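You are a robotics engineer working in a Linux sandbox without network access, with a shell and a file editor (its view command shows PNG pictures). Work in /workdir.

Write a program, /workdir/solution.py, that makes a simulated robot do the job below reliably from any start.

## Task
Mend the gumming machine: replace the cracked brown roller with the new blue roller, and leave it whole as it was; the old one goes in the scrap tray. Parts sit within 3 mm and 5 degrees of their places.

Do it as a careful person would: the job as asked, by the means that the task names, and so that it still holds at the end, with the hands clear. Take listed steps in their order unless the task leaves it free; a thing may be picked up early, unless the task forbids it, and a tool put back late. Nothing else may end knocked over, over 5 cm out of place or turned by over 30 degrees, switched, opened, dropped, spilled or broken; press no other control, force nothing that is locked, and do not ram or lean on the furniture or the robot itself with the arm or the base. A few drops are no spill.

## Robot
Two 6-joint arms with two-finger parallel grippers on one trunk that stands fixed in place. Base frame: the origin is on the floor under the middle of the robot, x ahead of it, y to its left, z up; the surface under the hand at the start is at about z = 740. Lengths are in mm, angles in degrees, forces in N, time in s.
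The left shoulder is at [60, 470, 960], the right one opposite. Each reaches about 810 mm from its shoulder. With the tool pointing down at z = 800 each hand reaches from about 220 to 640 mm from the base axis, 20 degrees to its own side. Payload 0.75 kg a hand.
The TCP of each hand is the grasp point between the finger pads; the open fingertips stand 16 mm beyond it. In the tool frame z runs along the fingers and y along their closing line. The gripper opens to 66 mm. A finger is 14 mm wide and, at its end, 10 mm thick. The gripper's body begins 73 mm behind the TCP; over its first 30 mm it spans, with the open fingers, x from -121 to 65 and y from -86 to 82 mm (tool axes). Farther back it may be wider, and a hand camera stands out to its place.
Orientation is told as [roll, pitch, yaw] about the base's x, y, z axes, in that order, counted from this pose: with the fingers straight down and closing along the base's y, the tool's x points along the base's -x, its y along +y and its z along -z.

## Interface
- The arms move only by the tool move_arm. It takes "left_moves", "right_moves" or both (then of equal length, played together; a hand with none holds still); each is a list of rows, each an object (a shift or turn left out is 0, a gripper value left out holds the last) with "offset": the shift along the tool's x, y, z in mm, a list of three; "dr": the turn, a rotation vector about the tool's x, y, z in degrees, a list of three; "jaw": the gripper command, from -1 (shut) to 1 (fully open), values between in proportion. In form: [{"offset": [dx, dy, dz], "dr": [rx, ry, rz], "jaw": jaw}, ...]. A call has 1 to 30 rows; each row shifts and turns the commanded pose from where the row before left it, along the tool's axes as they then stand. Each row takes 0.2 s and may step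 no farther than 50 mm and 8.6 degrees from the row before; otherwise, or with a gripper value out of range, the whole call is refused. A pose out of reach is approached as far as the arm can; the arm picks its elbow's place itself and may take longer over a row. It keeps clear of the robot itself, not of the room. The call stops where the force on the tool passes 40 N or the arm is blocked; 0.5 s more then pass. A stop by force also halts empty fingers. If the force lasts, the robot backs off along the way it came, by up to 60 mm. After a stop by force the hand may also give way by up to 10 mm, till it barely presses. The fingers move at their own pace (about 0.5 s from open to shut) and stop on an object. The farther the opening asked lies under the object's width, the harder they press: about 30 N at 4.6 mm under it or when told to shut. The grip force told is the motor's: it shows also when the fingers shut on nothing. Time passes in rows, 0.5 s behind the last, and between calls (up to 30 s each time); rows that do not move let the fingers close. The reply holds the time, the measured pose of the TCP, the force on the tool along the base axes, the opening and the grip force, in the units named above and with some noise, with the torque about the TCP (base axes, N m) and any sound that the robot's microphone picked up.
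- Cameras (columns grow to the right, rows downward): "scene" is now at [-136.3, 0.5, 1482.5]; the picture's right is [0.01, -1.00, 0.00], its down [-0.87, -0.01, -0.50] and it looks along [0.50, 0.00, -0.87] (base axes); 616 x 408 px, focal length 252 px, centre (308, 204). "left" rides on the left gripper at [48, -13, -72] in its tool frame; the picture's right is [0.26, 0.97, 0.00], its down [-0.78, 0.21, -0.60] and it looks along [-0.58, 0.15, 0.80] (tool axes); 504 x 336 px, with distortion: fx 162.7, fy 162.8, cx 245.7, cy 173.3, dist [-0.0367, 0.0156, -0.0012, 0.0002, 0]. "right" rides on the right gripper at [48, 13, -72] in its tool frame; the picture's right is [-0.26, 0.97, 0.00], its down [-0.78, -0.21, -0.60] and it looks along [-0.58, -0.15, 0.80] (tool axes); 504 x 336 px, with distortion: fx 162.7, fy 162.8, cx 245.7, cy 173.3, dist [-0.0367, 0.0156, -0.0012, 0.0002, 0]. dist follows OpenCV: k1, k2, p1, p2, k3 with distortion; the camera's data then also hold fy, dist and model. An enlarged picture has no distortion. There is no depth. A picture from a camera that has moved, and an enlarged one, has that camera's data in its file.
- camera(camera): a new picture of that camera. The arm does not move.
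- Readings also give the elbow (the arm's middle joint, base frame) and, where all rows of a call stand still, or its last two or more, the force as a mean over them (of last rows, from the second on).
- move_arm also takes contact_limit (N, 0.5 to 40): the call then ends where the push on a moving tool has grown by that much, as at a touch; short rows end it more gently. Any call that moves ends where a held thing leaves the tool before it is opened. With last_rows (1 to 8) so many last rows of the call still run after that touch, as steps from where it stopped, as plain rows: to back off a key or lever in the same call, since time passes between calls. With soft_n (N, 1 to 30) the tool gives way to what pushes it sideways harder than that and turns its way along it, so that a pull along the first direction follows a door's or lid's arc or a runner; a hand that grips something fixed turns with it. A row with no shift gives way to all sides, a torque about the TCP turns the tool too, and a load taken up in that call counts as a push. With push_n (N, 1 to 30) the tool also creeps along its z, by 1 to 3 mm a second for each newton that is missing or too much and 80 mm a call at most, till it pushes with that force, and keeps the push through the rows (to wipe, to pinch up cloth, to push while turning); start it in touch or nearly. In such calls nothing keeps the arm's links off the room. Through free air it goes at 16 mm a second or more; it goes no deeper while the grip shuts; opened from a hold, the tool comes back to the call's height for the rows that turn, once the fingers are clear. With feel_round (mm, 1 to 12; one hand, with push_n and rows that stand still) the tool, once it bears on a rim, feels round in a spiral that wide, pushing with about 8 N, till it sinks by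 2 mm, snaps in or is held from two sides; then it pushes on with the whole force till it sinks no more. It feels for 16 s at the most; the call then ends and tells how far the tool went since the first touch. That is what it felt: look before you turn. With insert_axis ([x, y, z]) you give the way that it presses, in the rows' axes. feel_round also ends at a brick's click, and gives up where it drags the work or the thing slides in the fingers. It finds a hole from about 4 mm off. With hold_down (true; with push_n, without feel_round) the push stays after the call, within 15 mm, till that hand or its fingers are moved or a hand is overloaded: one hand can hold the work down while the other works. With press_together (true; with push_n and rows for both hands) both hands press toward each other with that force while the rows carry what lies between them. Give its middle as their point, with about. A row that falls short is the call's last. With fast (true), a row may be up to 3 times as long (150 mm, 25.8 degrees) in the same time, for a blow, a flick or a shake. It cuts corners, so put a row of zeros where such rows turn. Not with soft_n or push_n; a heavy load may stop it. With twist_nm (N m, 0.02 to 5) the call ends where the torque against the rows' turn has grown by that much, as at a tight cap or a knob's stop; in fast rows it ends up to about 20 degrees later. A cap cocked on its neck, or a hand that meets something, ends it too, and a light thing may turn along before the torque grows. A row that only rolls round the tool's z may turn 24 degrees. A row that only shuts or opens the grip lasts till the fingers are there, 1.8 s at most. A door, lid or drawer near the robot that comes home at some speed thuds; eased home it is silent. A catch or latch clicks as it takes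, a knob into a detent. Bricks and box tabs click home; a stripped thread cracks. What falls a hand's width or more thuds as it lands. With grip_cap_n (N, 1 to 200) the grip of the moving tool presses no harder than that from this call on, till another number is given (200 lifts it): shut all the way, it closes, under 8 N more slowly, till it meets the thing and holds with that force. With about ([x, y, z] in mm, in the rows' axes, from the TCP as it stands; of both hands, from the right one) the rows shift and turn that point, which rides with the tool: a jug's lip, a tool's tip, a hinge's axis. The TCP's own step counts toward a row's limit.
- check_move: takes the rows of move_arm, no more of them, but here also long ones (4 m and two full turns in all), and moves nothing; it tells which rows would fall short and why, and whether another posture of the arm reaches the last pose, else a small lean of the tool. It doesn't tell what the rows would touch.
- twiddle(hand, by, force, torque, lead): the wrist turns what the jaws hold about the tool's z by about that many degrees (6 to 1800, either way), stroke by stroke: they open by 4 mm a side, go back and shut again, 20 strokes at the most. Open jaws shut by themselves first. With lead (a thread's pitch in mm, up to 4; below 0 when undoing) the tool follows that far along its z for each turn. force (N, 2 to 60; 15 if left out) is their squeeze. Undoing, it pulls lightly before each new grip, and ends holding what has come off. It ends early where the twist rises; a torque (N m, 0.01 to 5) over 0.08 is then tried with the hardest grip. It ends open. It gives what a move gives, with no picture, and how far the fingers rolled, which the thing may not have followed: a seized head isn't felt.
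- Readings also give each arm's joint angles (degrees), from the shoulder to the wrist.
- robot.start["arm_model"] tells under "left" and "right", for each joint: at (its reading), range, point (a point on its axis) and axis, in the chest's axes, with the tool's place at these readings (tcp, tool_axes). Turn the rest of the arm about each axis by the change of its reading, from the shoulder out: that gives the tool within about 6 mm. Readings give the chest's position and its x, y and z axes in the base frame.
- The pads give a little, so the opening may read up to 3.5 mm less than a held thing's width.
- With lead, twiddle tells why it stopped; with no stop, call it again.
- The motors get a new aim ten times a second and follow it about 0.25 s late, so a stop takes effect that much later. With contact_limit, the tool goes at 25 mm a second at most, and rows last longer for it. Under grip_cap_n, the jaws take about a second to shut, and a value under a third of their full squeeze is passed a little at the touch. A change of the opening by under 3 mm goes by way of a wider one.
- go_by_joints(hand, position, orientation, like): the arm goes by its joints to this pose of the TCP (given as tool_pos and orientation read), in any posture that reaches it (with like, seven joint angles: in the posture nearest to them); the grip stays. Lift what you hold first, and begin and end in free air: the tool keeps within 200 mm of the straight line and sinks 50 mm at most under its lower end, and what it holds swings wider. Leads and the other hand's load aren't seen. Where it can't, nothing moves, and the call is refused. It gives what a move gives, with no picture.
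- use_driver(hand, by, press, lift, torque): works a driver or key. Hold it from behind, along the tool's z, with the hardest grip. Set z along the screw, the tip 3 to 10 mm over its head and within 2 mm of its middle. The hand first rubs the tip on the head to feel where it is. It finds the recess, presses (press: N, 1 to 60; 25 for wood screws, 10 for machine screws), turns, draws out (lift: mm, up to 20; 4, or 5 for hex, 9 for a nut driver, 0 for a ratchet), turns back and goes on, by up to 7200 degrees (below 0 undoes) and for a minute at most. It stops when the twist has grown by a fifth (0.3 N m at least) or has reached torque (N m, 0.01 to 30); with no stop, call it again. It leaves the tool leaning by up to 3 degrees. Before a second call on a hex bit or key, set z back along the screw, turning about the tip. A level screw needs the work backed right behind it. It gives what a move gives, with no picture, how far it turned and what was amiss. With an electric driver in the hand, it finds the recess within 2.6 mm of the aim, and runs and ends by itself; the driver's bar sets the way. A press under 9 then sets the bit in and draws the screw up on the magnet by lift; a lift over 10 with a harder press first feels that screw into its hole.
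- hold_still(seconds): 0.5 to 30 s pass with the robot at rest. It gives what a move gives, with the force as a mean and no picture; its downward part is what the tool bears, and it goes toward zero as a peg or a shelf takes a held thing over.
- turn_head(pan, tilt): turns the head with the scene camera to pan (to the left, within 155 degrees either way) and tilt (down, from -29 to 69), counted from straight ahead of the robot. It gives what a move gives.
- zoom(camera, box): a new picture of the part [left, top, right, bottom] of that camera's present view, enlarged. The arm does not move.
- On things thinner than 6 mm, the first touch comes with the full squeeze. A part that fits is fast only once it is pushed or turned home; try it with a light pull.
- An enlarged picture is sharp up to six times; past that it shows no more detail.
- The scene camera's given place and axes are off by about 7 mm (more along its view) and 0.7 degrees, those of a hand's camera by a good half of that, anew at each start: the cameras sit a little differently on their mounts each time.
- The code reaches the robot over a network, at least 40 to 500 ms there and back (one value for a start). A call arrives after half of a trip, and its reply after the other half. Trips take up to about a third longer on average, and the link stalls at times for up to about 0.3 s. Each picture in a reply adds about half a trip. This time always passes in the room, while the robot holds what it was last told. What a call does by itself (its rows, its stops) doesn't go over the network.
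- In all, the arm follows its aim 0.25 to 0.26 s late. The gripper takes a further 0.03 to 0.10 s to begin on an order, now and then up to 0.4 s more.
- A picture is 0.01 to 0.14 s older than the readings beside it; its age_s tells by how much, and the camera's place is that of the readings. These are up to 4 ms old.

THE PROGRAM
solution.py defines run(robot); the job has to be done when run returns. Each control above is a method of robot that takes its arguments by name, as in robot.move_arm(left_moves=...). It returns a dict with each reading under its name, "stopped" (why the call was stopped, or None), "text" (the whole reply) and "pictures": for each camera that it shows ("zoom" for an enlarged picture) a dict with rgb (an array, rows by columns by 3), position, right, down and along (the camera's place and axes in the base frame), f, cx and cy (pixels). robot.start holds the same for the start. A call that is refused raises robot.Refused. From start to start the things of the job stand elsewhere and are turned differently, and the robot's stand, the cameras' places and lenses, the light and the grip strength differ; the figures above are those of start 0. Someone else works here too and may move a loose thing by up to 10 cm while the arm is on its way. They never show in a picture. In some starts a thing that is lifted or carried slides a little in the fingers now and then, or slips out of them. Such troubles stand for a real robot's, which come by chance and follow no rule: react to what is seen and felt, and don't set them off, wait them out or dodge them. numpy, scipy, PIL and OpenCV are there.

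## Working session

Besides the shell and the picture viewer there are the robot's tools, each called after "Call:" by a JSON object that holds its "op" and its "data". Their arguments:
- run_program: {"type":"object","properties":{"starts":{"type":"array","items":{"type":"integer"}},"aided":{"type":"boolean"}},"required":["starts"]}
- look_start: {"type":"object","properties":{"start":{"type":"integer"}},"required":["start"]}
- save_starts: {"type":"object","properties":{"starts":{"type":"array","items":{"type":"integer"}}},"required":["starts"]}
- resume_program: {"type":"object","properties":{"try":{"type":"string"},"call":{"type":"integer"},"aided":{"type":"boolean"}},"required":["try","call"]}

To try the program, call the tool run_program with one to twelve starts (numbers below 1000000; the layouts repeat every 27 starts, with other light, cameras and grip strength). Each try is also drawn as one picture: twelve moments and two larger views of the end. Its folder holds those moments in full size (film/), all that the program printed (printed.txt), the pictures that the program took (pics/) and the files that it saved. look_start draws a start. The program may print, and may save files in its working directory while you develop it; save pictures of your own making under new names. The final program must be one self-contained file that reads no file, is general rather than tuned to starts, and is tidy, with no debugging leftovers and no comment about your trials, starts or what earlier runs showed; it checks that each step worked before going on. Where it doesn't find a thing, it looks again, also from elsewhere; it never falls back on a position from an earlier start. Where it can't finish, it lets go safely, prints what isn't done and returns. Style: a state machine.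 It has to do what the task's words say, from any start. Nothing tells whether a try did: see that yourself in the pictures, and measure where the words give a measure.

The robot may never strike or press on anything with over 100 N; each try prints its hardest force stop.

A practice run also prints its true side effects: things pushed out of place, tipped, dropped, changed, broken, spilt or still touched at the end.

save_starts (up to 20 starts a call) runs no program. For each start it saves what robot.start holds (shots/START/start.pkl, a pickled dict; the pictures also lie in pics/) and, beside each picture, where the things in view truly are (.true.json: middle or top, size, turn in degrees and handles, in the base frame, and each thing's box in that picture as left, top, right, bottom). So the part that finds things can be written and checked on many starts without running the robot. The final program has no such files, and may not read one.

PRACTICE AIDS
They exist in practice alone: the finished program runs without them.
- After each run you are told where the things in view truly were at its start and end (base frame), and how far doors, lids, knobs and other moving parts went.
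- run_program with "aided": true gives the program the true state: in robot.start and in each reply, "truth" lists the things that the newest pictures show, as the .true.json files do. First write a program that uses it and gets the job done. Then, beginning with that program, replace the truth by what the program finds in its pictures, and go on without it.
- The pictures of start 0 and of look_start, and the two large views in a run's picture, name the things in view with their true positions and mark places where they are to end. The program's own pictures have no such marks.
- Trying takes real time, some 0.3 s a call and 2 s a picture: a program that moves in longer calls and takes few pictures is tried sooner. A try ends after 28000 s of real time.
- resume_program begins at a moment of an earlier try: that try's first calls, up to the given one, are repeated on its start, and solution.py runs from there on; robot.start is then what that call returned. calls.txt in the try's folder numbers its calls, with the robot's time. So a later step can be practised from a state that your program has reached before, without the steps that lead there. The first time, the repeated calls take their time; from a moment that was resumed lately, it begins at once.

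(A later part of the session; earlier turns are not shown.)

View /workdir/runs/028_start147/film.png

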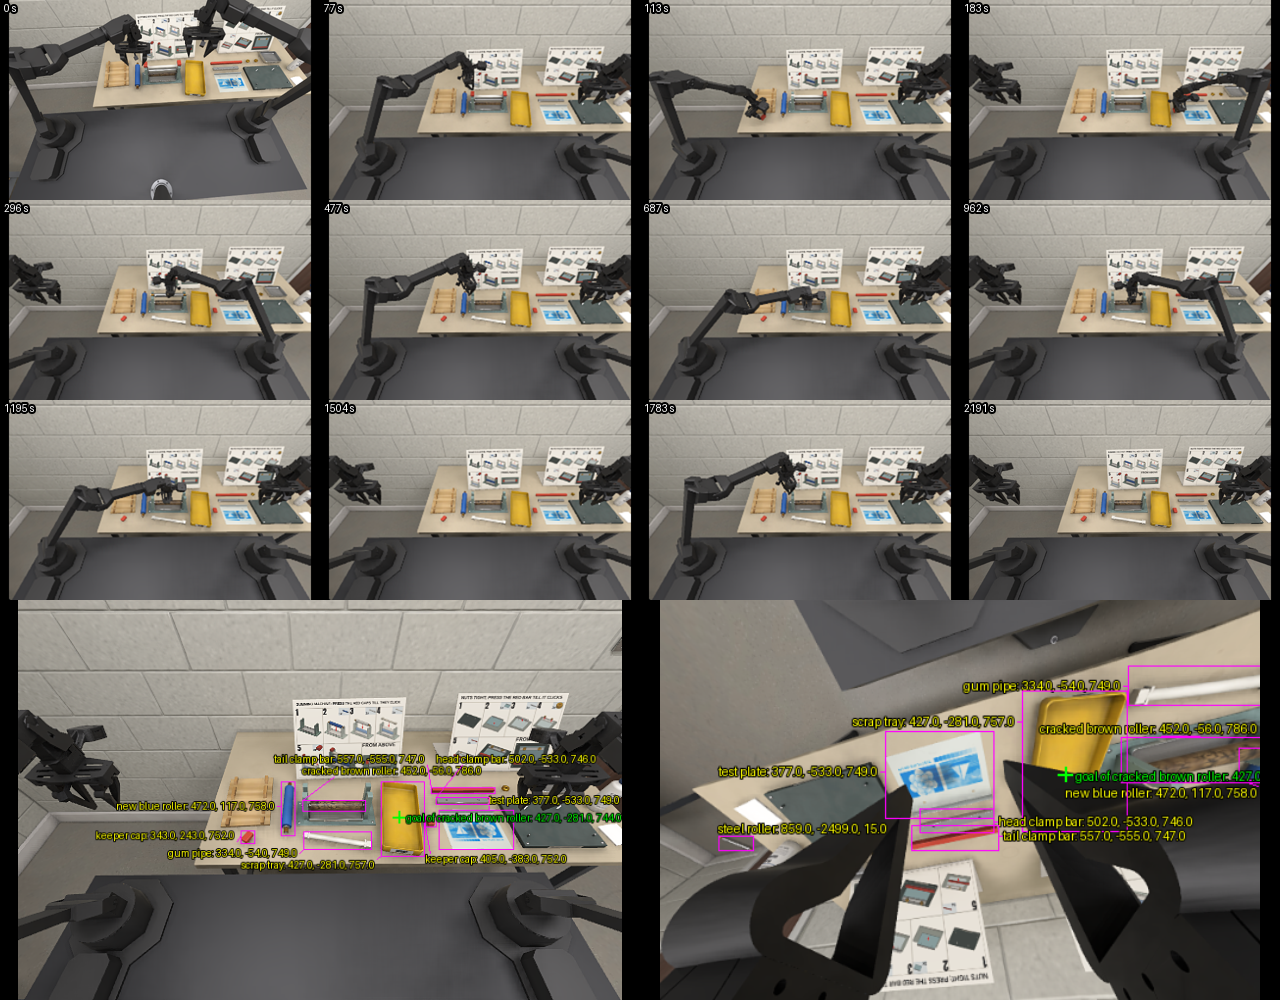

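```bash
cd /workdir/dev; wc -l p*.py; cat mk.sh; cat p8_plan.py
```

```text
    89 p1_geometry.py
   114 p2_shapes.py
   137 p3_models.py
   282 p4_vision.py
   168 p5_arm.py
   158 p6_hand.py
   527 p7_world.py
   262 p8_plan.py
   358 p9_job.py
  2095 total
#!/bin/sh
cd /workdir/dev; cat p1_geometry.py p2_shapes.py p3_models.py p4_vision.py p5_arm.py p6_hand.py p7_world.py p8_plan.py p9_job.py "$@" > ../solution.py; cd /tmp; python -c "exec(open('/workdir/solution.py').read())"


# ---------------------------------------------------------------- choosing hands, grips and places

CRUISE = BENCH + 190        # the tool's height when it goes across
MARGINS = (2, 4, 8, 12, 16)
LOOKING_WIDTH = 50          # the least opening at which a hand's camera sees enough between the fingers
MOST_LEVER = 140            # N mm: under a greater moment of its own weight a part may swing down in the fingers
FINGER_END, PAD_MIDDLE = grid((-7, 8), [0], [15.7]), np.array([3.0, 0, 8])

# The hand takes the part, turned by `taken`, with the tool at `grip` on it, and brings it to `place`.
# Its fingers come and go at `opening`.
Move = namedtuple('Move', 'cost name hand grip taken place opening')


def cruising(tools):
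    return shifted(tools, Z * np.maximum(CRUISE - tools[..., 2, 3:], 0))


def backed_off(tool, distance):
    """A pose so far from a grip on the way by which the open fingers come and go."""
    return shifted(tool, unit(Z - tool[:3, 1] * tool[2, 1]) * distance)


def grip_on(lean, slide, dip):
    """The tool's pose on a part: closing along the part's x, leaning along its y,
    the fingertips so far past its middle."""
    R = turn(X * lean) @ turn(Z * 90) @ POINTING_DOWN
    return pose((0, slide - (R @ PAD_MIDDLE)[1], -dip - (FINGER_END @ R[2]).min()), R)


def grips_for(name, tight):
    """The grips on a part, their costs, and the turns that leave the part the same."""
    part, leans = PARTS[name], (-16, -8, 0, 8, 16, 23, 30, 37, 44)
    flips = [pose(R=turn(Z * flip)) for flip in (0, 180)]
    on_edge = (-64, 64) if tight and part.kind == 'pipe' else ()
    rolls = [pose(R=turn(Y * roll)) @ flip for roll in (0, -12, 12, -24, 24, *on_edge) for flip in flips]
    if part.kind == 'cap':
        steep = (-38, 52) if tight else ()
        ways = [(pose(Z * 4), 0, 0), (pose(Z * 4), -4, 2), (pose(Z * 4), 4, 2),
                (pose(Z * 4, turn(Z * 90)), 0, 3), (pose(R=turn(Y * 90)), 0, 3)]
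        grips = [(way @ pose(R=turn(X * quarter)) @ flip @ grip_on(lean, slide, 2.5), cost + 8 * (lean in steep))
                 for way, slide, cost in ways[:None if tight else 1]
                 for quarter in (0, 90, 180, 270) for lean in (-46, -34, -25, *leans, *steep) for flip in flips]
    else:
        slides = (0, 12, 25, 40, 55, 70)[:4 + tight * (2 if part.kind == 'pipe' else 1)]
        dips = ((6.5, 4) if part.kind == 'pipe' else (16, 11, 5))[:None if tight else -1]
        grips = [(grip_on(lean, slide, dip), (slide / 30) ** 2 * (part.weight + 0.5) + 0.25 * (dips[0] - dip))
                 for lean in leans for slide in np.unique(np.outer(BOTH, slides)) for dip in dips]
    if part.kind == 'pipe':
        grips = [(roll @ grip, cost) for grip, cost in grips for roll in rolls]
    return *map(np.array, zip(*grips)), np.array(rolls if part.kind == 'roller' else [np.eye(4)])


def gripper_points(hand, name, opening):
    """Points on the fingertips, on the rest of the fingers and on the gripper's body,
    as it opens and shuts on a part."""
    def fingers(z, x0, x1, inner, outer, count):
        ys = np.linspace(PARTS[name].width / 2 + inner, opening / 2 + outer, count)
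        return grid((x0, x1), np.outer(BOTH, ys).ravel(), [z])
    tips = np.vstack([fingers(15.7, -7, 8, 0, 4, 2), fingers(2, -7, 11, 0, 10, 3)])
    shanks = np.vstack([fingers(-14, -13, 14, 3, 15, 3), fingers(-34, -17, 18, 6, 26, 4),
                        fingers(-54, -22, 22, 9, 39, 5)])
    body = np.vstack([grid((-28, -9, 9, 28), np.linspace(-86, 86, 11), [-73]), grid((-28, 28), (-86, 0, 86), [-102]),
                      grid(np.linspace(-121, -45, 6), (-24, -8, 8, 24), [-80]), grid([-121], (-24, 24), [-135]),
                      grid((42, 66), hand.sign * 13 + np.array([-11, 11]), (-68, -90)),
                      grid((-35, 35), (-35, 35), (-150, -220))])
    return tips, shanks, body


class Planner:
    """Finds ways to move one part among the other things, which are mapped as heights over the bench.
    It leaves room for the moves booked for other parts, and can reckon without one of the things, or with the
    part lying elsewhere. Where room is tight, it opens the fingers less, comes nearer to things, takes the low ones
    that it doesn't know for flat, and makes do with worse grips."""

    def __init__(self, world, name, booked, without=None, tight=False, start=None):
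        self.world, self.name, self.hands = world, name, list(world.hands.values())
        self.opening = PARTS[name].width + (9 if tight else 20)
        self.clearances, self.graze = (1.5, 1.5, 3.5) if tight else (3.5, 3.5, 6), 4
        self.others, self.earlier = [move for other, move in booked.items() if move and other != name], booked.get(name)
        things = [(other, T) for other, T in world.poses.items()
                  if other not in (name, without) and not world.covers(other, name)]
        clutter = np.where(tight & (world.clutter == LOW), np.float32(5), world.clutter)
        self.heights = np.maximum(clutter, height_map(things + [(move.name, move.place) for move in self.others]))
        self.widened = np.stack([cv2.dilate(self.heights, disc(margin)) for margin in MARGINS], -1)
        self.grips, grip_costs, self.turns = grips_for(name, tight)
        holder = world.holder()
        if holder and holder.held == name and start is None:
            self.grips, grip_costs = np.vstack([self.grips, [inv(holder.grip)]]), np.r_[grip_costs, 1000]
            self.taking = np.full((2, len(self.turns), len(self.grips)), np.inf)
            self.taking[self.hands.index(holder), 0, -1] = 0
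            self.graze += 6 * tight
        else:
            start = world.poses[name] if start is None else start
            self.taking = np.array([self.costs(hand, start[None])[0] for hand in self.hands]) + grip_costs
        goal = world.goal(name)
        self.finishing = np.array([self.costs(hand, goal[None])[0].min(0) for hand in self.hands]) + grip_costs
        swings = np.abs(self.grips[:, 1] @ np.r_[PAD_MIDDLE, 1]) * PARTS[name].weight > MOST_LEVER
        self.finishing[:, swings] = np.inf
        self.taking[..., swings] += 10
        if kind_of(name) == 'cap':      # The fingertips must stay clear of the post, on which its block comes to lie.
            self.finishing[:, [apply(grip, FINGER_END)[:, 2].min() < -1.5 for grip in self.grips]] = np.inf

    def crowding(self, hand, tools):
        """For each pose: how near the gripper comes to other things (inf if too near).
        Fingertips may graze the bench."""
        cost, groups = np.zeros(len(tools)), gripper_points(hand, self.name, self.opening)
        for points, raised, least, ample in zip(groups, (self.graze, 0, 0), self.clearances, (10, 12, 16)):
            alive = np.isfinite(cost)
            placed = points @ tools[alive, :3, :3].transpose(0, 2, 1) + tools[alive, None, :3, 3] + Z * raised
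            room = np.minimum(placed[..., 2:] - BENCH - self.widened[cell_of(placed)], MARGINS).max(2).min(1)
            cost[alive] += np.where(room < least, np.inf, 5 * ramp(room, ample, least) ** 2)
        return cost

    def costs(self, hand, poses, wanted=True):
        """The cost of each pose of the part, turn of it and wanted grip on it."""
        tools = poses[:, None, None] @ self.turns[:, None] @ self.grips
        tried = wanted & (tools[..., 2, 2] < -0.6) & (np.linalg.norm(hand.wrist(tools), axis=-1) < 620)
        costs, tools = np.full(tried.shape, np.inf), tools[tried]
        lean, roll = np.degrees(np.arcsin(np.clip(tools[:, 2, :2].T, -1, 1)))
        strain = np.maximum(hand.strain(tools), 0.5 * hand.strain(cruising(tools)))
        cost = 0.02 * np.abs(lean + 8) + 0.07 * np.abs(roll) + strain
        cost[np.isfinite(cost)] += self.crowding(hand, tools[np.isfinite(cost)])
        costs[tried] = cost
        return costs

    def cheapest(self, places, onward=False, wanted=True):
        """The best move with a wanted grip to one of the places, or None. They are given with their costs, the
        cheapest first. With onward, the place must allow for a second move to the part's goal."""
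        first, second = np.where(wanted, self.taking.min(1), np.inf), self.finishing
        best, least = Move(np.inf, *[None] * 6), first.min() + (0.5 * second.min() if onward else 0)
        for at in range(0, len(places), 16):
            costs, poses = map(np.array, zip(*places[at:at + 16]))
            if costs[0] + least + 0.8 >= best.cost:
                break
            there = np.array([self.costs(hand, poses, np.isfinite(first[h]) | np.isfinite(second[h]))
                              for h, hand in enumerate(self.hands)])
            if onward:
                costs = costs + 0.5 * (there + second[:, None, None]).min((0, 2, 3))
            total = there + first[:, None, None] + costs[:, None, None]
            h, place, turned, grip = np.unravel_index(np.argmin(total), total.shape)
            if total.min() < best.cost:
                taken = self.turns[np.argmin(self.taking[h, :, grip])]
                best = Move(total.min(), self.name, self.hands[h], self.grips[grip], taken,
                            poses[place] @ self.turns[turned], self.opening)
        return best if best.hand else None

    def headroom(self):
        """For each cell: how high a thing may stand there without being in the way of the booked moves."""
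        headroom = np.full(self.heights.shape, 1000, np.float32)
        for move in self.others:
            for T in (self.world.poses[move.name] @ move.taken, move.place):
                points = apply(T @ move.grip, np.vstack(gripper_points(move.hand, move.name, move.opening)))
                np.minimum.at(headroom, cell_of(points), points[:, 2] - BENCH - 10)
        return cv2.erode(headroom, disc(8))

    def spots(self):
        """Places to lay the part down for a while, each with its cost, the cheapest first."""
        part, world, headroom = PARTS[self.name], self.world, self.headroom()
        half = SHAPES[self.name].corners.max(0)
        outline = grid((-half[0], half[0]), np.linspace(-half[1], half[1], 3 + int(half[1] // 10)), [0])
        inland = CELL * ndimage.distance_transform_edt(world.bench)
        free = (self.heights == 0) & (headroom > 2 * part.foot)
        space = np.minimum(CELL * ndimage.distance_transform_edt(free), 0.6 * inland)
        middles = apply(world.poses['machine'], grid(np.arange(-210, 40, 10), np.arange(-360, 361, 15), [part.foot]))
        for costs in (self.taking, self.finishing):
            reaches = [np.linalg.norm(middles - hand.shoulder, axis=1)
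                       for hand, cost in zip(self.hands, costs) if np.isfinite(cost).any()]
            middles = middles[np.min(reaches + [np.full(len(middles), np.inf)], 0) < 740]
        spots = []
        for yaw in np.arange(-90, 90, 30 if part.kind == 'cap' else 10):
            margins = space[cell_of(middles[:, None] + outline @ turn(Z * yaw).T)].min(1)
            costs = 5 * ramp(margins, 28, 6) ** 2 + 0.01 * abs(yaw)
            costs += 0.004 * np.abs(middles[:, 1] - world.poses['machine'][1, 3])
            costs += (6 if part.kind == 'roller' else 2) * ramp(inland[cell_of(middles)], 130, 40)
            spots += [(cost + 6 * (part.kind == 'roller'), *middle, yaw)
                      for cost, middle in zip(costs[margins > 6], middles[margins > 6])]
        spots.sort()
        kept = set((np.linspace(0, 1, 240) ** 2 * len(spots)).astype(int))
        booked = (*self.earlier.place[:2, 3], yaw_of(self.earlier.place)) if self.earlier else (0, 0, 0)
        spots = [(cost, flat(x, y, z, yaw)) for i, (cost, x, y, z, yaw) in enumerate(spots)
                 if i in kept or np.hypot(x - booked[0], y - booked[1]) < 20 and abs(wrap(yaw - booked[2], 180)) < 1]
        if part.kind == 'cap':
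            spots += [(cost + 10, T @ pose(R=turn(X * tilt))) for cost, T in spots[::2] for tilt in (90, -90, 180)]
        if part.kind == 'pipe' and abs(world.poses[self.name][2, 0]) > 0.7:
            spots += [(cost + 10, T @ pose(Z * 7, turn(Y * side * 40))) for cost, T in spots[::4] for side in BOTH]
        if part.kind == 'roller' and 'rest' in world.poses:
            for x in NOTCHES:
                T = world.poses['rest'] @ pose((x, 0, 3 + 1.5 * part.foot))
                under = cell_of(apply(T, outline))
                if self.widened[under][:, 2].max() < 23 and headroom[under].min() > 3 + 2.5 * part.foot:
                    spots.append((0.0, T))
        return sorted(spots, key=lambda spot: spot[0])

    def straight(self):
        return self.cheapest([(0.0, self.world.goal(self.name))], False, np.isfinite(self.finishing))

    def aside(self):
        return self.cheapest(self.spots(), True)


def attempt(world, name, to_goal, booked, without=None, tight=False, start=None):
    planner = Planner(world, name, booked, without, tight, start)
    return to_goal and planner.straight() or planner.aside()


def detour(world, name):
    """A move after which a part lies so that two more can bring it to its goal, or None.
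    For a part in the hand, any place is better than none."""
    planner, alike = Planner(world, name, {}, None, True), defaultdict(list)
    for cost, T in planner.spots():
        alike[tuple(T[:3, :3].round(1).flat)].append((cost, T))
    moves = sorted(filter(None, map(planner.cheapest, alike.values())), key=lambda move: move.cost)
    useful = (move for move in moves if attempt(world, name, True, {}, None, True, move.place))
    return next(useful, moves[0] if moves and world.holder() else None)


def share_out(world, name, booked):
    """Books a move for each part that has one to come; the part named is to be laid aside. If the bookings so far
    leave one without room, the rods get first choice in every order, and the best outcome is kept."""
    task = world.next_part()
    aside = [part for part in PARTS if part == name or world.covers(part, task)]
    parts = [part for part in PARTS if part in aside or not world.done(part)]

    def book(order, booked):
        booked = {part: move for part, move in booked.items() if part in parts}
        for part in order:
            booked[part] = attempt(world, part, part not in aside, booked)
        return booked

    def total(booked):
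        return sum(move.cost ** 1.5 if move else 500 for move in booked.values())

    options = [book(parts, booked)] if booked else []
    if not options or not all(options[0].values()):
        first = book([part for part in parts if part == 'brown roller'], {})
        rods = [part for part in parts if part not in first and kind_of(part) != 'cap']
        options.append(book(parts, min((book(order, first) for order in itertools.permutations(rods)), key=total)))
    return min(options, key=total)


def plan(world, name, to_goal, booked):
    """The next move to get a part to its goal, or else out of the way, or None. The moves to come are kept in `booked`.
    A neighbour that leaves no room is moved first."""
    move = to_goal and Planner(world, name, {}).straight()
    if not move:
        shared = share_out(world, name, booked)
        booked.clear()
        booked.update(shared)
        move = booked[name]
    neighbours = [part for part in world.loose()
                  if part in PARTS and part != name and not world.done(part) and not world.holder()]
    for tight in (False, True):
        move = move or attempt(world, name, to_goal, {}, None, tight)
        for other in neighbours:
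            wanted = not move and attempt(world, name, to_goal, {}, other, tight)
            move = move or wanted and attempt(world, other, False, {name: wanted}, None, tight)
    move = move or detour(world, name)
    if move:
        booked.pop(move.name, None)
    return move
```

```bash
cd /workdir/dev; cat p9_job.py
```

```text
# ---------------------------------------------------------------- the job

MOST_MOVES, MOST_SETBACKS = 50, 20


class Job:
    """A state machine: each state is a method that does one step, checks it and returns the next state."""

    def __init__(self, robot):
        self.robot = robot
        self.hands = {side: Hand(robot, side) for side in ('left', 'right')}
        self.world = World(robot, self.hands)
        self.move, self.booked, self.regrip = None, {}, False
        self.put_in, self.doubted, self.unchecked = set(), set(), None
        self.moves = self.setbacks = self.tries = 0

    def run(self):
        """Goes from state to state. A step that fails leads to recovery."""
        state = self.prepare
        while state:
            try:
                state = state()
            except (Setback, self.robot.Refused, np.linalg.LinAlgError) as trouble:
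                print(f'{state.__name__}: {trouble}')
                self.setbacks += 1
                if state == self.give_up:
                    return
                state = self.give_up if state == self.recover and self.setbacks > MOST_SETBACKS else self.recover

    # ------------------------------------------------------------ helpers

    def travel(self, hand, goal, pace=35, opening=None):
        """Goes up, and then across to a pose or to over it."""
        above = cruising(hand.tool)
        hand.go(above, *hand.swing(above, cruising(goal)), pace=pace, opening=opening)

    def withdraw(self, hand):
        """Takes a hand out of the scene camera's way. A loaded one stays over the bench."""
        home = pose((240, -hand.sign * 470, 1060), POINTING_DOWN)
        if hand.held:
            yaws = np.arange(-180, 180, 15)
            spot = apply(self.world.poses['machine'], (-120, -hand.sign * 280, CRUISE - BENCH))
            homes = np.array([pose(spot, turn(Z * yaw) @ hand.tool[:3, :3]) for yaw in yaws])
            home = homes[np.argmin(hand.strain(homes) + 0.005 * np.abs(yaws))]
        if np.linalg.norm(hand.tool[:3, 3] - home[:3, 3]) > 40:
            self.travel(hand, home, 28 if hand.held else 45)

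    def check_hold(self):
        if not self.move.hand.holds(self.move.name, self.move.grip):
            raise Setback(f"the {self.move.name} isn't between the fingers")

    def above_place(self, height):
        return shifted(self.move.place @ inv(self.move.hand.grip), Z * height)

    def seating(self):
        return bool(np.linalg.norm(self.move.place[:3, 3] - self.world.seat(self.move.name)[:3, 3]) < 1)

    def entry_height(self):
        """How far over its seat a part hangs just clear of the posts."""
        part = PARTS[self.move.name]
        return POST_TOP + 3 + {'roller': 8, 'pipe': 9, 'cap': 12}[part.kind] - part.seat[2, 3]

    def look_at_load(self, *others):
        self.check_hold()
        return self.world.look(self.move.hand, (self.move.name, *others), self.seating())

    def disturbed(self):
        """Whether one of the loose things seems to have been moved. Each may raise that doubt once in a move."""
        world = self.world
        wide = world.overview()
        moved = {name for name in world.loose() if name in world.poses and name not in (*self.doubted, self.move.name)
                 and not (name == 'brown roller' and world.done(name)) and not world.stayed(name, wide)}
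        self.doubted |= moved
        return bool(moved)

    def missing(self):
        return [name for name in ('tray', *PARTS) if name not in self.world.poses]

    # ------------------------------------------------------------ states that find things

    def prepare(self):
        """Clears the view and finds the machine, from several places of the head if need be."""
        for hand in self.hands.values():
            self.withdraw(hand)
        for pan, tilt in ((0, 50), (-12, 44), (12, 56)):
            self.world.turn_head(pan, tilt)
            if 'machine' in self.world.poses or self.world.find_machine():
                return self.calibrate
        print("The gumming machine isn't to be seen.")
        return self.give_up

    def calibrate(self):
        """Each hand's camera looks at its own fingers, for its place on the hand,
        and at the machine, for the arm's errors."""
        world = self.world
        for hand in self.hands.values():
            for aside, height, least in ((190, 250, 0.7), (150, 230, 0.62), (230, 220, 0.55)):
                if not hand.calibrated:
                    station = pose((-40, -hand.sign * aside, height), turn(Z * 90 * hand.sign) @ POINTING_DOWN)
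                    self.travel(hand, hand.within_reach(world.poses['machine'] @ station, 570), opening=66)
                    hand.calibrated = world.find_mount(hand, least) and world.look(hand).get('machine', 0) > 0.38
            self.withdraw(hand)
            if not hand.calibrated:
                raise Setback(f"the {hand.side} camera doesn't make out its fingers and the machine")
        return self.survey

    def survey(self):
        """With the hands out of the way: are the things where they were left? If not, where?"""
        world = self.world
        for hand in self.hands.values():
            self.withdraw(hand)
        seated = [name for name in PARTS if name in self.put_in and world.in_machine(name)]
        if seated and not world.holder():
            close = world.snap('scene', world.corners('machine'))
            for name in seated:
                if name == self.unchecked and not world.inspect(name, close):
                    del world.poses[name]
                elif kind_of(name) == 'roller':
                    world.end_play(name, close)
        wide, known = world.overview(), dict(world.poses)
        for name in world.loose():
            scrapped = name == 'brown roller' and name != self.unchecked and world.done(name)
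            if not scrapped and not (world.holder() and name in world.poses and world.stayed(name, wide)):
                world.relocate(name, wide, name == self.unchecked)
        self.unchecked = None
        if world.holder():      # The loaded arm hides part of the bench.
            world.poses = {**known, **world.poses}
        else:
            world.map_bench(wide)
        return self.search if self.missing() else self.choose

    def search(self):
        """Looks for what is missing from other places, with the hands' cameras."""
        world = self.world
        for ahead, aside in ((-60, 130), (-60, 300), (60, 200), (-170, 200)):
            for hand in self.hands.values():
                if self.missing() and not hand.held:
                    station = pose((ahead, -hand.sign * aside, 240), turn(Z * 60 * hand.sign) @ POINTING_DOWN)
                    self.travel(hand, hand.within_reach(world.poses['machine'] @ station, 570))
                    wide = world.snap(hand.side, CELLS[::30, ::30].reshape(-1, 3))
                    for name in self.missing():
                        world.find(name, wide)
                    self.withdraw(hand)
        if self.missing():
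            self.setbacks += MOST_SETBACKS // 4     # A whole search in vain weighs more than other setbacks.
            raise Setback('not found: ' + ', '.join(self.missing()))
        if not world.holder():
            world.map_bench(world.overview())
        return self.choose

    # ------------------------------------------------------------ states that move a part

    def choose(self):
        """The next part that isn't where it belongs goes there, once those that lie over it are laid aside."""
        world = self.world
        task, holder = world.next_part(), world.holder()
        if task is None:
            print('The machine is whole again with the blue roller in it, and the brown one is in the scrap tray.')
            return None
        self.moves += 1
        if self.moves > MOST_MOVES:
            return self.give_up
        over = [other for other in PARTS if world.covers(other, task)]
        topmost = max(over, key=lambda other: round(world.poses[other][2, 3] / 10), default=task)
        name = holder.held if holder else topmost
        self.regrip |= not holder and world.tumbled(name)
        to_goal = name == task and not over and not self.regrip
        self.move = plan(world, name, to_goal, self.booked) or holder and self.move
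        if not self.move:
            raise Setback(f'no way is free to go on with the {name}')
        return self.carry if holder else self.reach

    def reach(self):
        """Brings the open hand over the part, looking on the way."""
        name, hand, world = self.move.name, self.move.hand, self.world
        hold, planned = self.move.taken @ self.move.grip, world.poses[name]
        for other in self.hands.values():
            if other is not hand:
                self.withdraw(other)
        self.travel(hand, backed_off(planned @ hold, 70), opening=max(self.move.opening, LOOKING_WIDTH))
        if hand.tool[2, 3] > (planned @ hold)[2, 3] + 100:
            world.look(hand)
        seated = world.seated(name)
        for distance in (70, 30, 28):
            hand.go_exactly(backed_off(world.poses[name] @ hold, distance), 3, 2)
            before = inv(hand.tool) @ world.poses[name]
            if world.look(hand, () if seated else (name,)).get(name, 0) < 0.3:
                del world.poses[name]
                raise Setback(f"the {name} isn't where it was")
            if np.linalg.norm(gap(planned, world.poses[name]) * LEVER) > 8:
                return self.choose
            if distance < 50 and np.linalg.norm(unstep(inv(before) @ inv(hand.tool) @ world.poses[name]) * LEVER) < 2.5:
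                break
        if not seated and kind_of(name) != 'cap' and world.slid(name, world.hand_view(hand)):
            return self.choose
        return self.survey if not seated and self.disturbed() else self.grasp

    def grasp(self):
        """Goes down to the part and shuts the fingers; their opening tells whether they hold it."""
        name, hand = self.move.name, self.move.hand
        tool = self.world.poses[name] @ self.move.taken @ self.move.grip
        hand.send([hand.aim], self.move.opening)
        hand.go(backed_off(tool, 5), pace=10)
        hand.settle(hand.as_read(backed_off(tool, 5)), 1.5, 3)
        hand.creep(tool, 3, 5)
        hand.send([hand.aim] * 2, 0)
        self.check_hold()
        found, planned = inv(hand.tool) @ self.world.poses[name], inv(self.move.grip)
        hand.load(name, pose(found[:3, 3] * (1, 0, 1) + planned[:3, 3] * Y, planned[:3, :3]))
        return self.lift

    def lift(self):
        """Draws the part gently off its place or out of the slots, and then takes it up."""
        name, hand, world = self.move.name, self.move.hand, self.world
        world.now()
        height = 12
        if world.in_machine(name):
            height = max(world.seat(name)[2, 3] + self.entry_height() - world.poses[name][2, 3], 0) + 3
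        if not hand.draw_up(shifted(hand.tool, Z * height)):
            raise Setback(f"the {name} doesn't come free")
        hand.go(cruising(shifted(hand.tool, Z * 10)), pace=20)
        self.check_hold()
        return self.carry

    def carry(self):
        """Brings the part over its place, and looks how it sits in the hand and whether the place is as it was."""
        name, hand, world = self.move.name, self.move.hand, self.world
        above, grip = self.above_place(self.entry_height() + 25 if self.seating() else 55), hand.grip
        self.travel(hand, above, 28)
        hand.go(above, pace=10)
        under = {other: world.poses[other] for other in ('tray', 'rest') if world.lies_on(self.move.place, other)}
        support = self.look_at_load(*under)
        for other, before in under.items():
            if support.get(other, 0) < 0.3 and other not in self.doubted:
                self.doubted.add(other)
                return self.recheck
            self.move = self.move._replace(place=world.poses[other] @ inv(before) @ self.move.place)
        if self.seating() and kind_of(name) != 'cap' and world.slid(name, world.load_view(hand)):
            self.look_at_load()
        if np.linalg.norm(gap(grip, hand.grip) * LEVER) > 12:
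            return self.survey
        self.tries = 0
        return self.align if self.seating() else self.recheck if self.disturbed() else self.lay

    def recheck(self):
        """A survey with the part in the hand. If all has stayed where it was, the move goes on."""
        world, before = self.world, dict(self.world.poses)
        state = self.survey()
        moved = any(np.linalg.norm(gap(before[name], world.poses[name]) * LEVER) > 5 for name in world.loose()
                    if name in before)
        return state if moved else self.carry

    def lay(self):
        """Sets the part down by feel. A place where it meets something too early counts as taken."""
        name, hand = self.move.name, self.move.hand
        hand.go(self.above_place(20), pace=10)
        hand.settle(hand.as_read(self.above_place(20)), 2, 3)
        if hand.creep(self.above_place(6), 4) and hand.creep(self.above_place(-15), PARTS[name].weight + 1.5, 3):
            raise Setback(f'nothing bears the {name}')
        if hand.tool[2, 3] > self.above_place(8)[2, 3]:
            self.world.avoid(self.move.place)
            raise Setback(f'something is in the way of the {name}')
        return self.release

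    def align(self):
        """Hangs the part just over the slots."""
        name, hand = self.move.name, self.move.hand
        ends = np.outer(BOTH, Y) * (10 if kind_of(name) == 'cap' else 105)
        allowed = {'roller': (2.2, 1.2, 3), 'pipe': (1.1, 1, 2.5), 'cap': (1, 1.4, 2.5)}[kind_of(name)]
        for _ in range(5):
            hand.go_exactly(self.above_place(self.entry_height()), 0.9, 6)
            self.look_at_load()
            misses = apply(inv(shifted(self.move.place, Z * self.entry_height())) @ self.world.poses[name], ends) - ends
            if np.all(np.abs(misses) < allowed):
                break
        return self.insert

    def insert(self):
        """Lowers a rod till it bears, or presses a cap till it clicks.
        What catches on the way is lifted for another try."""
        name, hand = self.move.name, self.move.hand
        part, entry = PARTS[name], self.entry_height()
        hand.heard.clear()
        if part.kind == 'cap':
            aside = Y * (0, 1.5, -1.5)[self.tries % 3]
            if hand.creep(shifted(self.above_place(entry - 6.5), aside), 2.5, 3):
                hand.creep(shifted(self.above_place(-12), aside), 14, 3, 'snap')
            home = hand.has_heard('snap')
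        else:
            entered = hand.creep(self.above_place(entry - 8), part.weight + 2.5, 3)
            home = entered and hand.creep(self.above_place(7), part.weight + 6)
            if home:
                hand.settle(hand.as_read(self.above_place(7)), 0.9, 4)
                home = not hand.creep(self.above_place(-8), part.weight + 3, 3)
                home &= part.kind == 'roller' or hand.tool[2, 3] < self.above_place(4)[2, 3]
        self.check_hold()
        if home or not hand.draw_up(self.above_place(entry + 3)):
            return self.release
        self.tries += 1
        if self.tries > 2:
            self.regrip = True
            raise Setback(f"the {name} doesn't go in")
        self.look_at_load()
        return self.align

    def release(self):
        """Lets go and backs off. The survey that follows checks how the part lies."""
        name, hand, world = self.move.name, self.move.hand, self.world
        world.now()
        free = (0, kind_of(name) != 'cap', 0, 0, 0, 0) if self.seating() else (1, 1, 0, 0, 0, 1)
        left = bridged(self.move.place, gap(self.move.place, world.poses[name]) * free)
        hand.let_go(self.move.opening)
        world.poses[name] = rod_pose(left[:3, 3], left[:3, 1]) if kind_of(name) == 'roller' else left
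        self.put_in = self.put_in | {name} if self.seating() else self.put_in - {name}
        self.doubted, self.regrip, self.unchecked = set(), False, name
        hand.go(backed_off(hand.tool, 35), pace=10)
        return self.survey

    # ------------------------------------------------------------ states after a setback

    def recover(self):
        """Gets the hands free and up, and forgets the place of a part that has left the fingers."""
        for hand in self.hands.values():
            hand.relax()
            if hand.held and not hand.holds(hand.held, inv(hand.grip)):
                del self.world.poses[hand.held]
                hand.load(None, None)
            if hand.held and not hand.draw_up(cruising(hand.tool)):
                self.world.now()
                hand.let_go(self.move.opening)
            if not hand.held and self.move and hand is self.move.hand:
                hand.relax(self.move.opening)
                hand.go(backed_off(hand.tool, 35), pace=10)
        if self.setbacks >= MOST_SETBACKS:
            return self.give_up
        return self.survey if all(hand.calibrated for hand in self.hands.values()) else self.prepare

    def give_up(self):
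        """Sets down what is held, and takes the hands away."""
        print('Not done: ' + ', '.join(f'the {name}' for name in PARTS if not self.world.done(name)))
        hand = self.world.holder()
        if hand:
            self.move = 'tray' in self.world.poses and attempt(self.world, hand.held, False, {})
            if self.move:
                self.travel(hand, self.above_place(55), 28)
                hand.go(self.above_place(30), pace=10)
            hand.creep(shifted(hand.tool, Z * (BENCH - hand.tool[2, 3])), PARTS[hand.held].weight + 2, 4)
            hand.let_go(PARTS[hand.held].width + 12)
            hand.go(backed_off(hand.tool, 35), pace=10)
        for hand in self.hands.values():
            self.withdraw(hand)
        return None


def run(robot):
    Job(robot).run()
```

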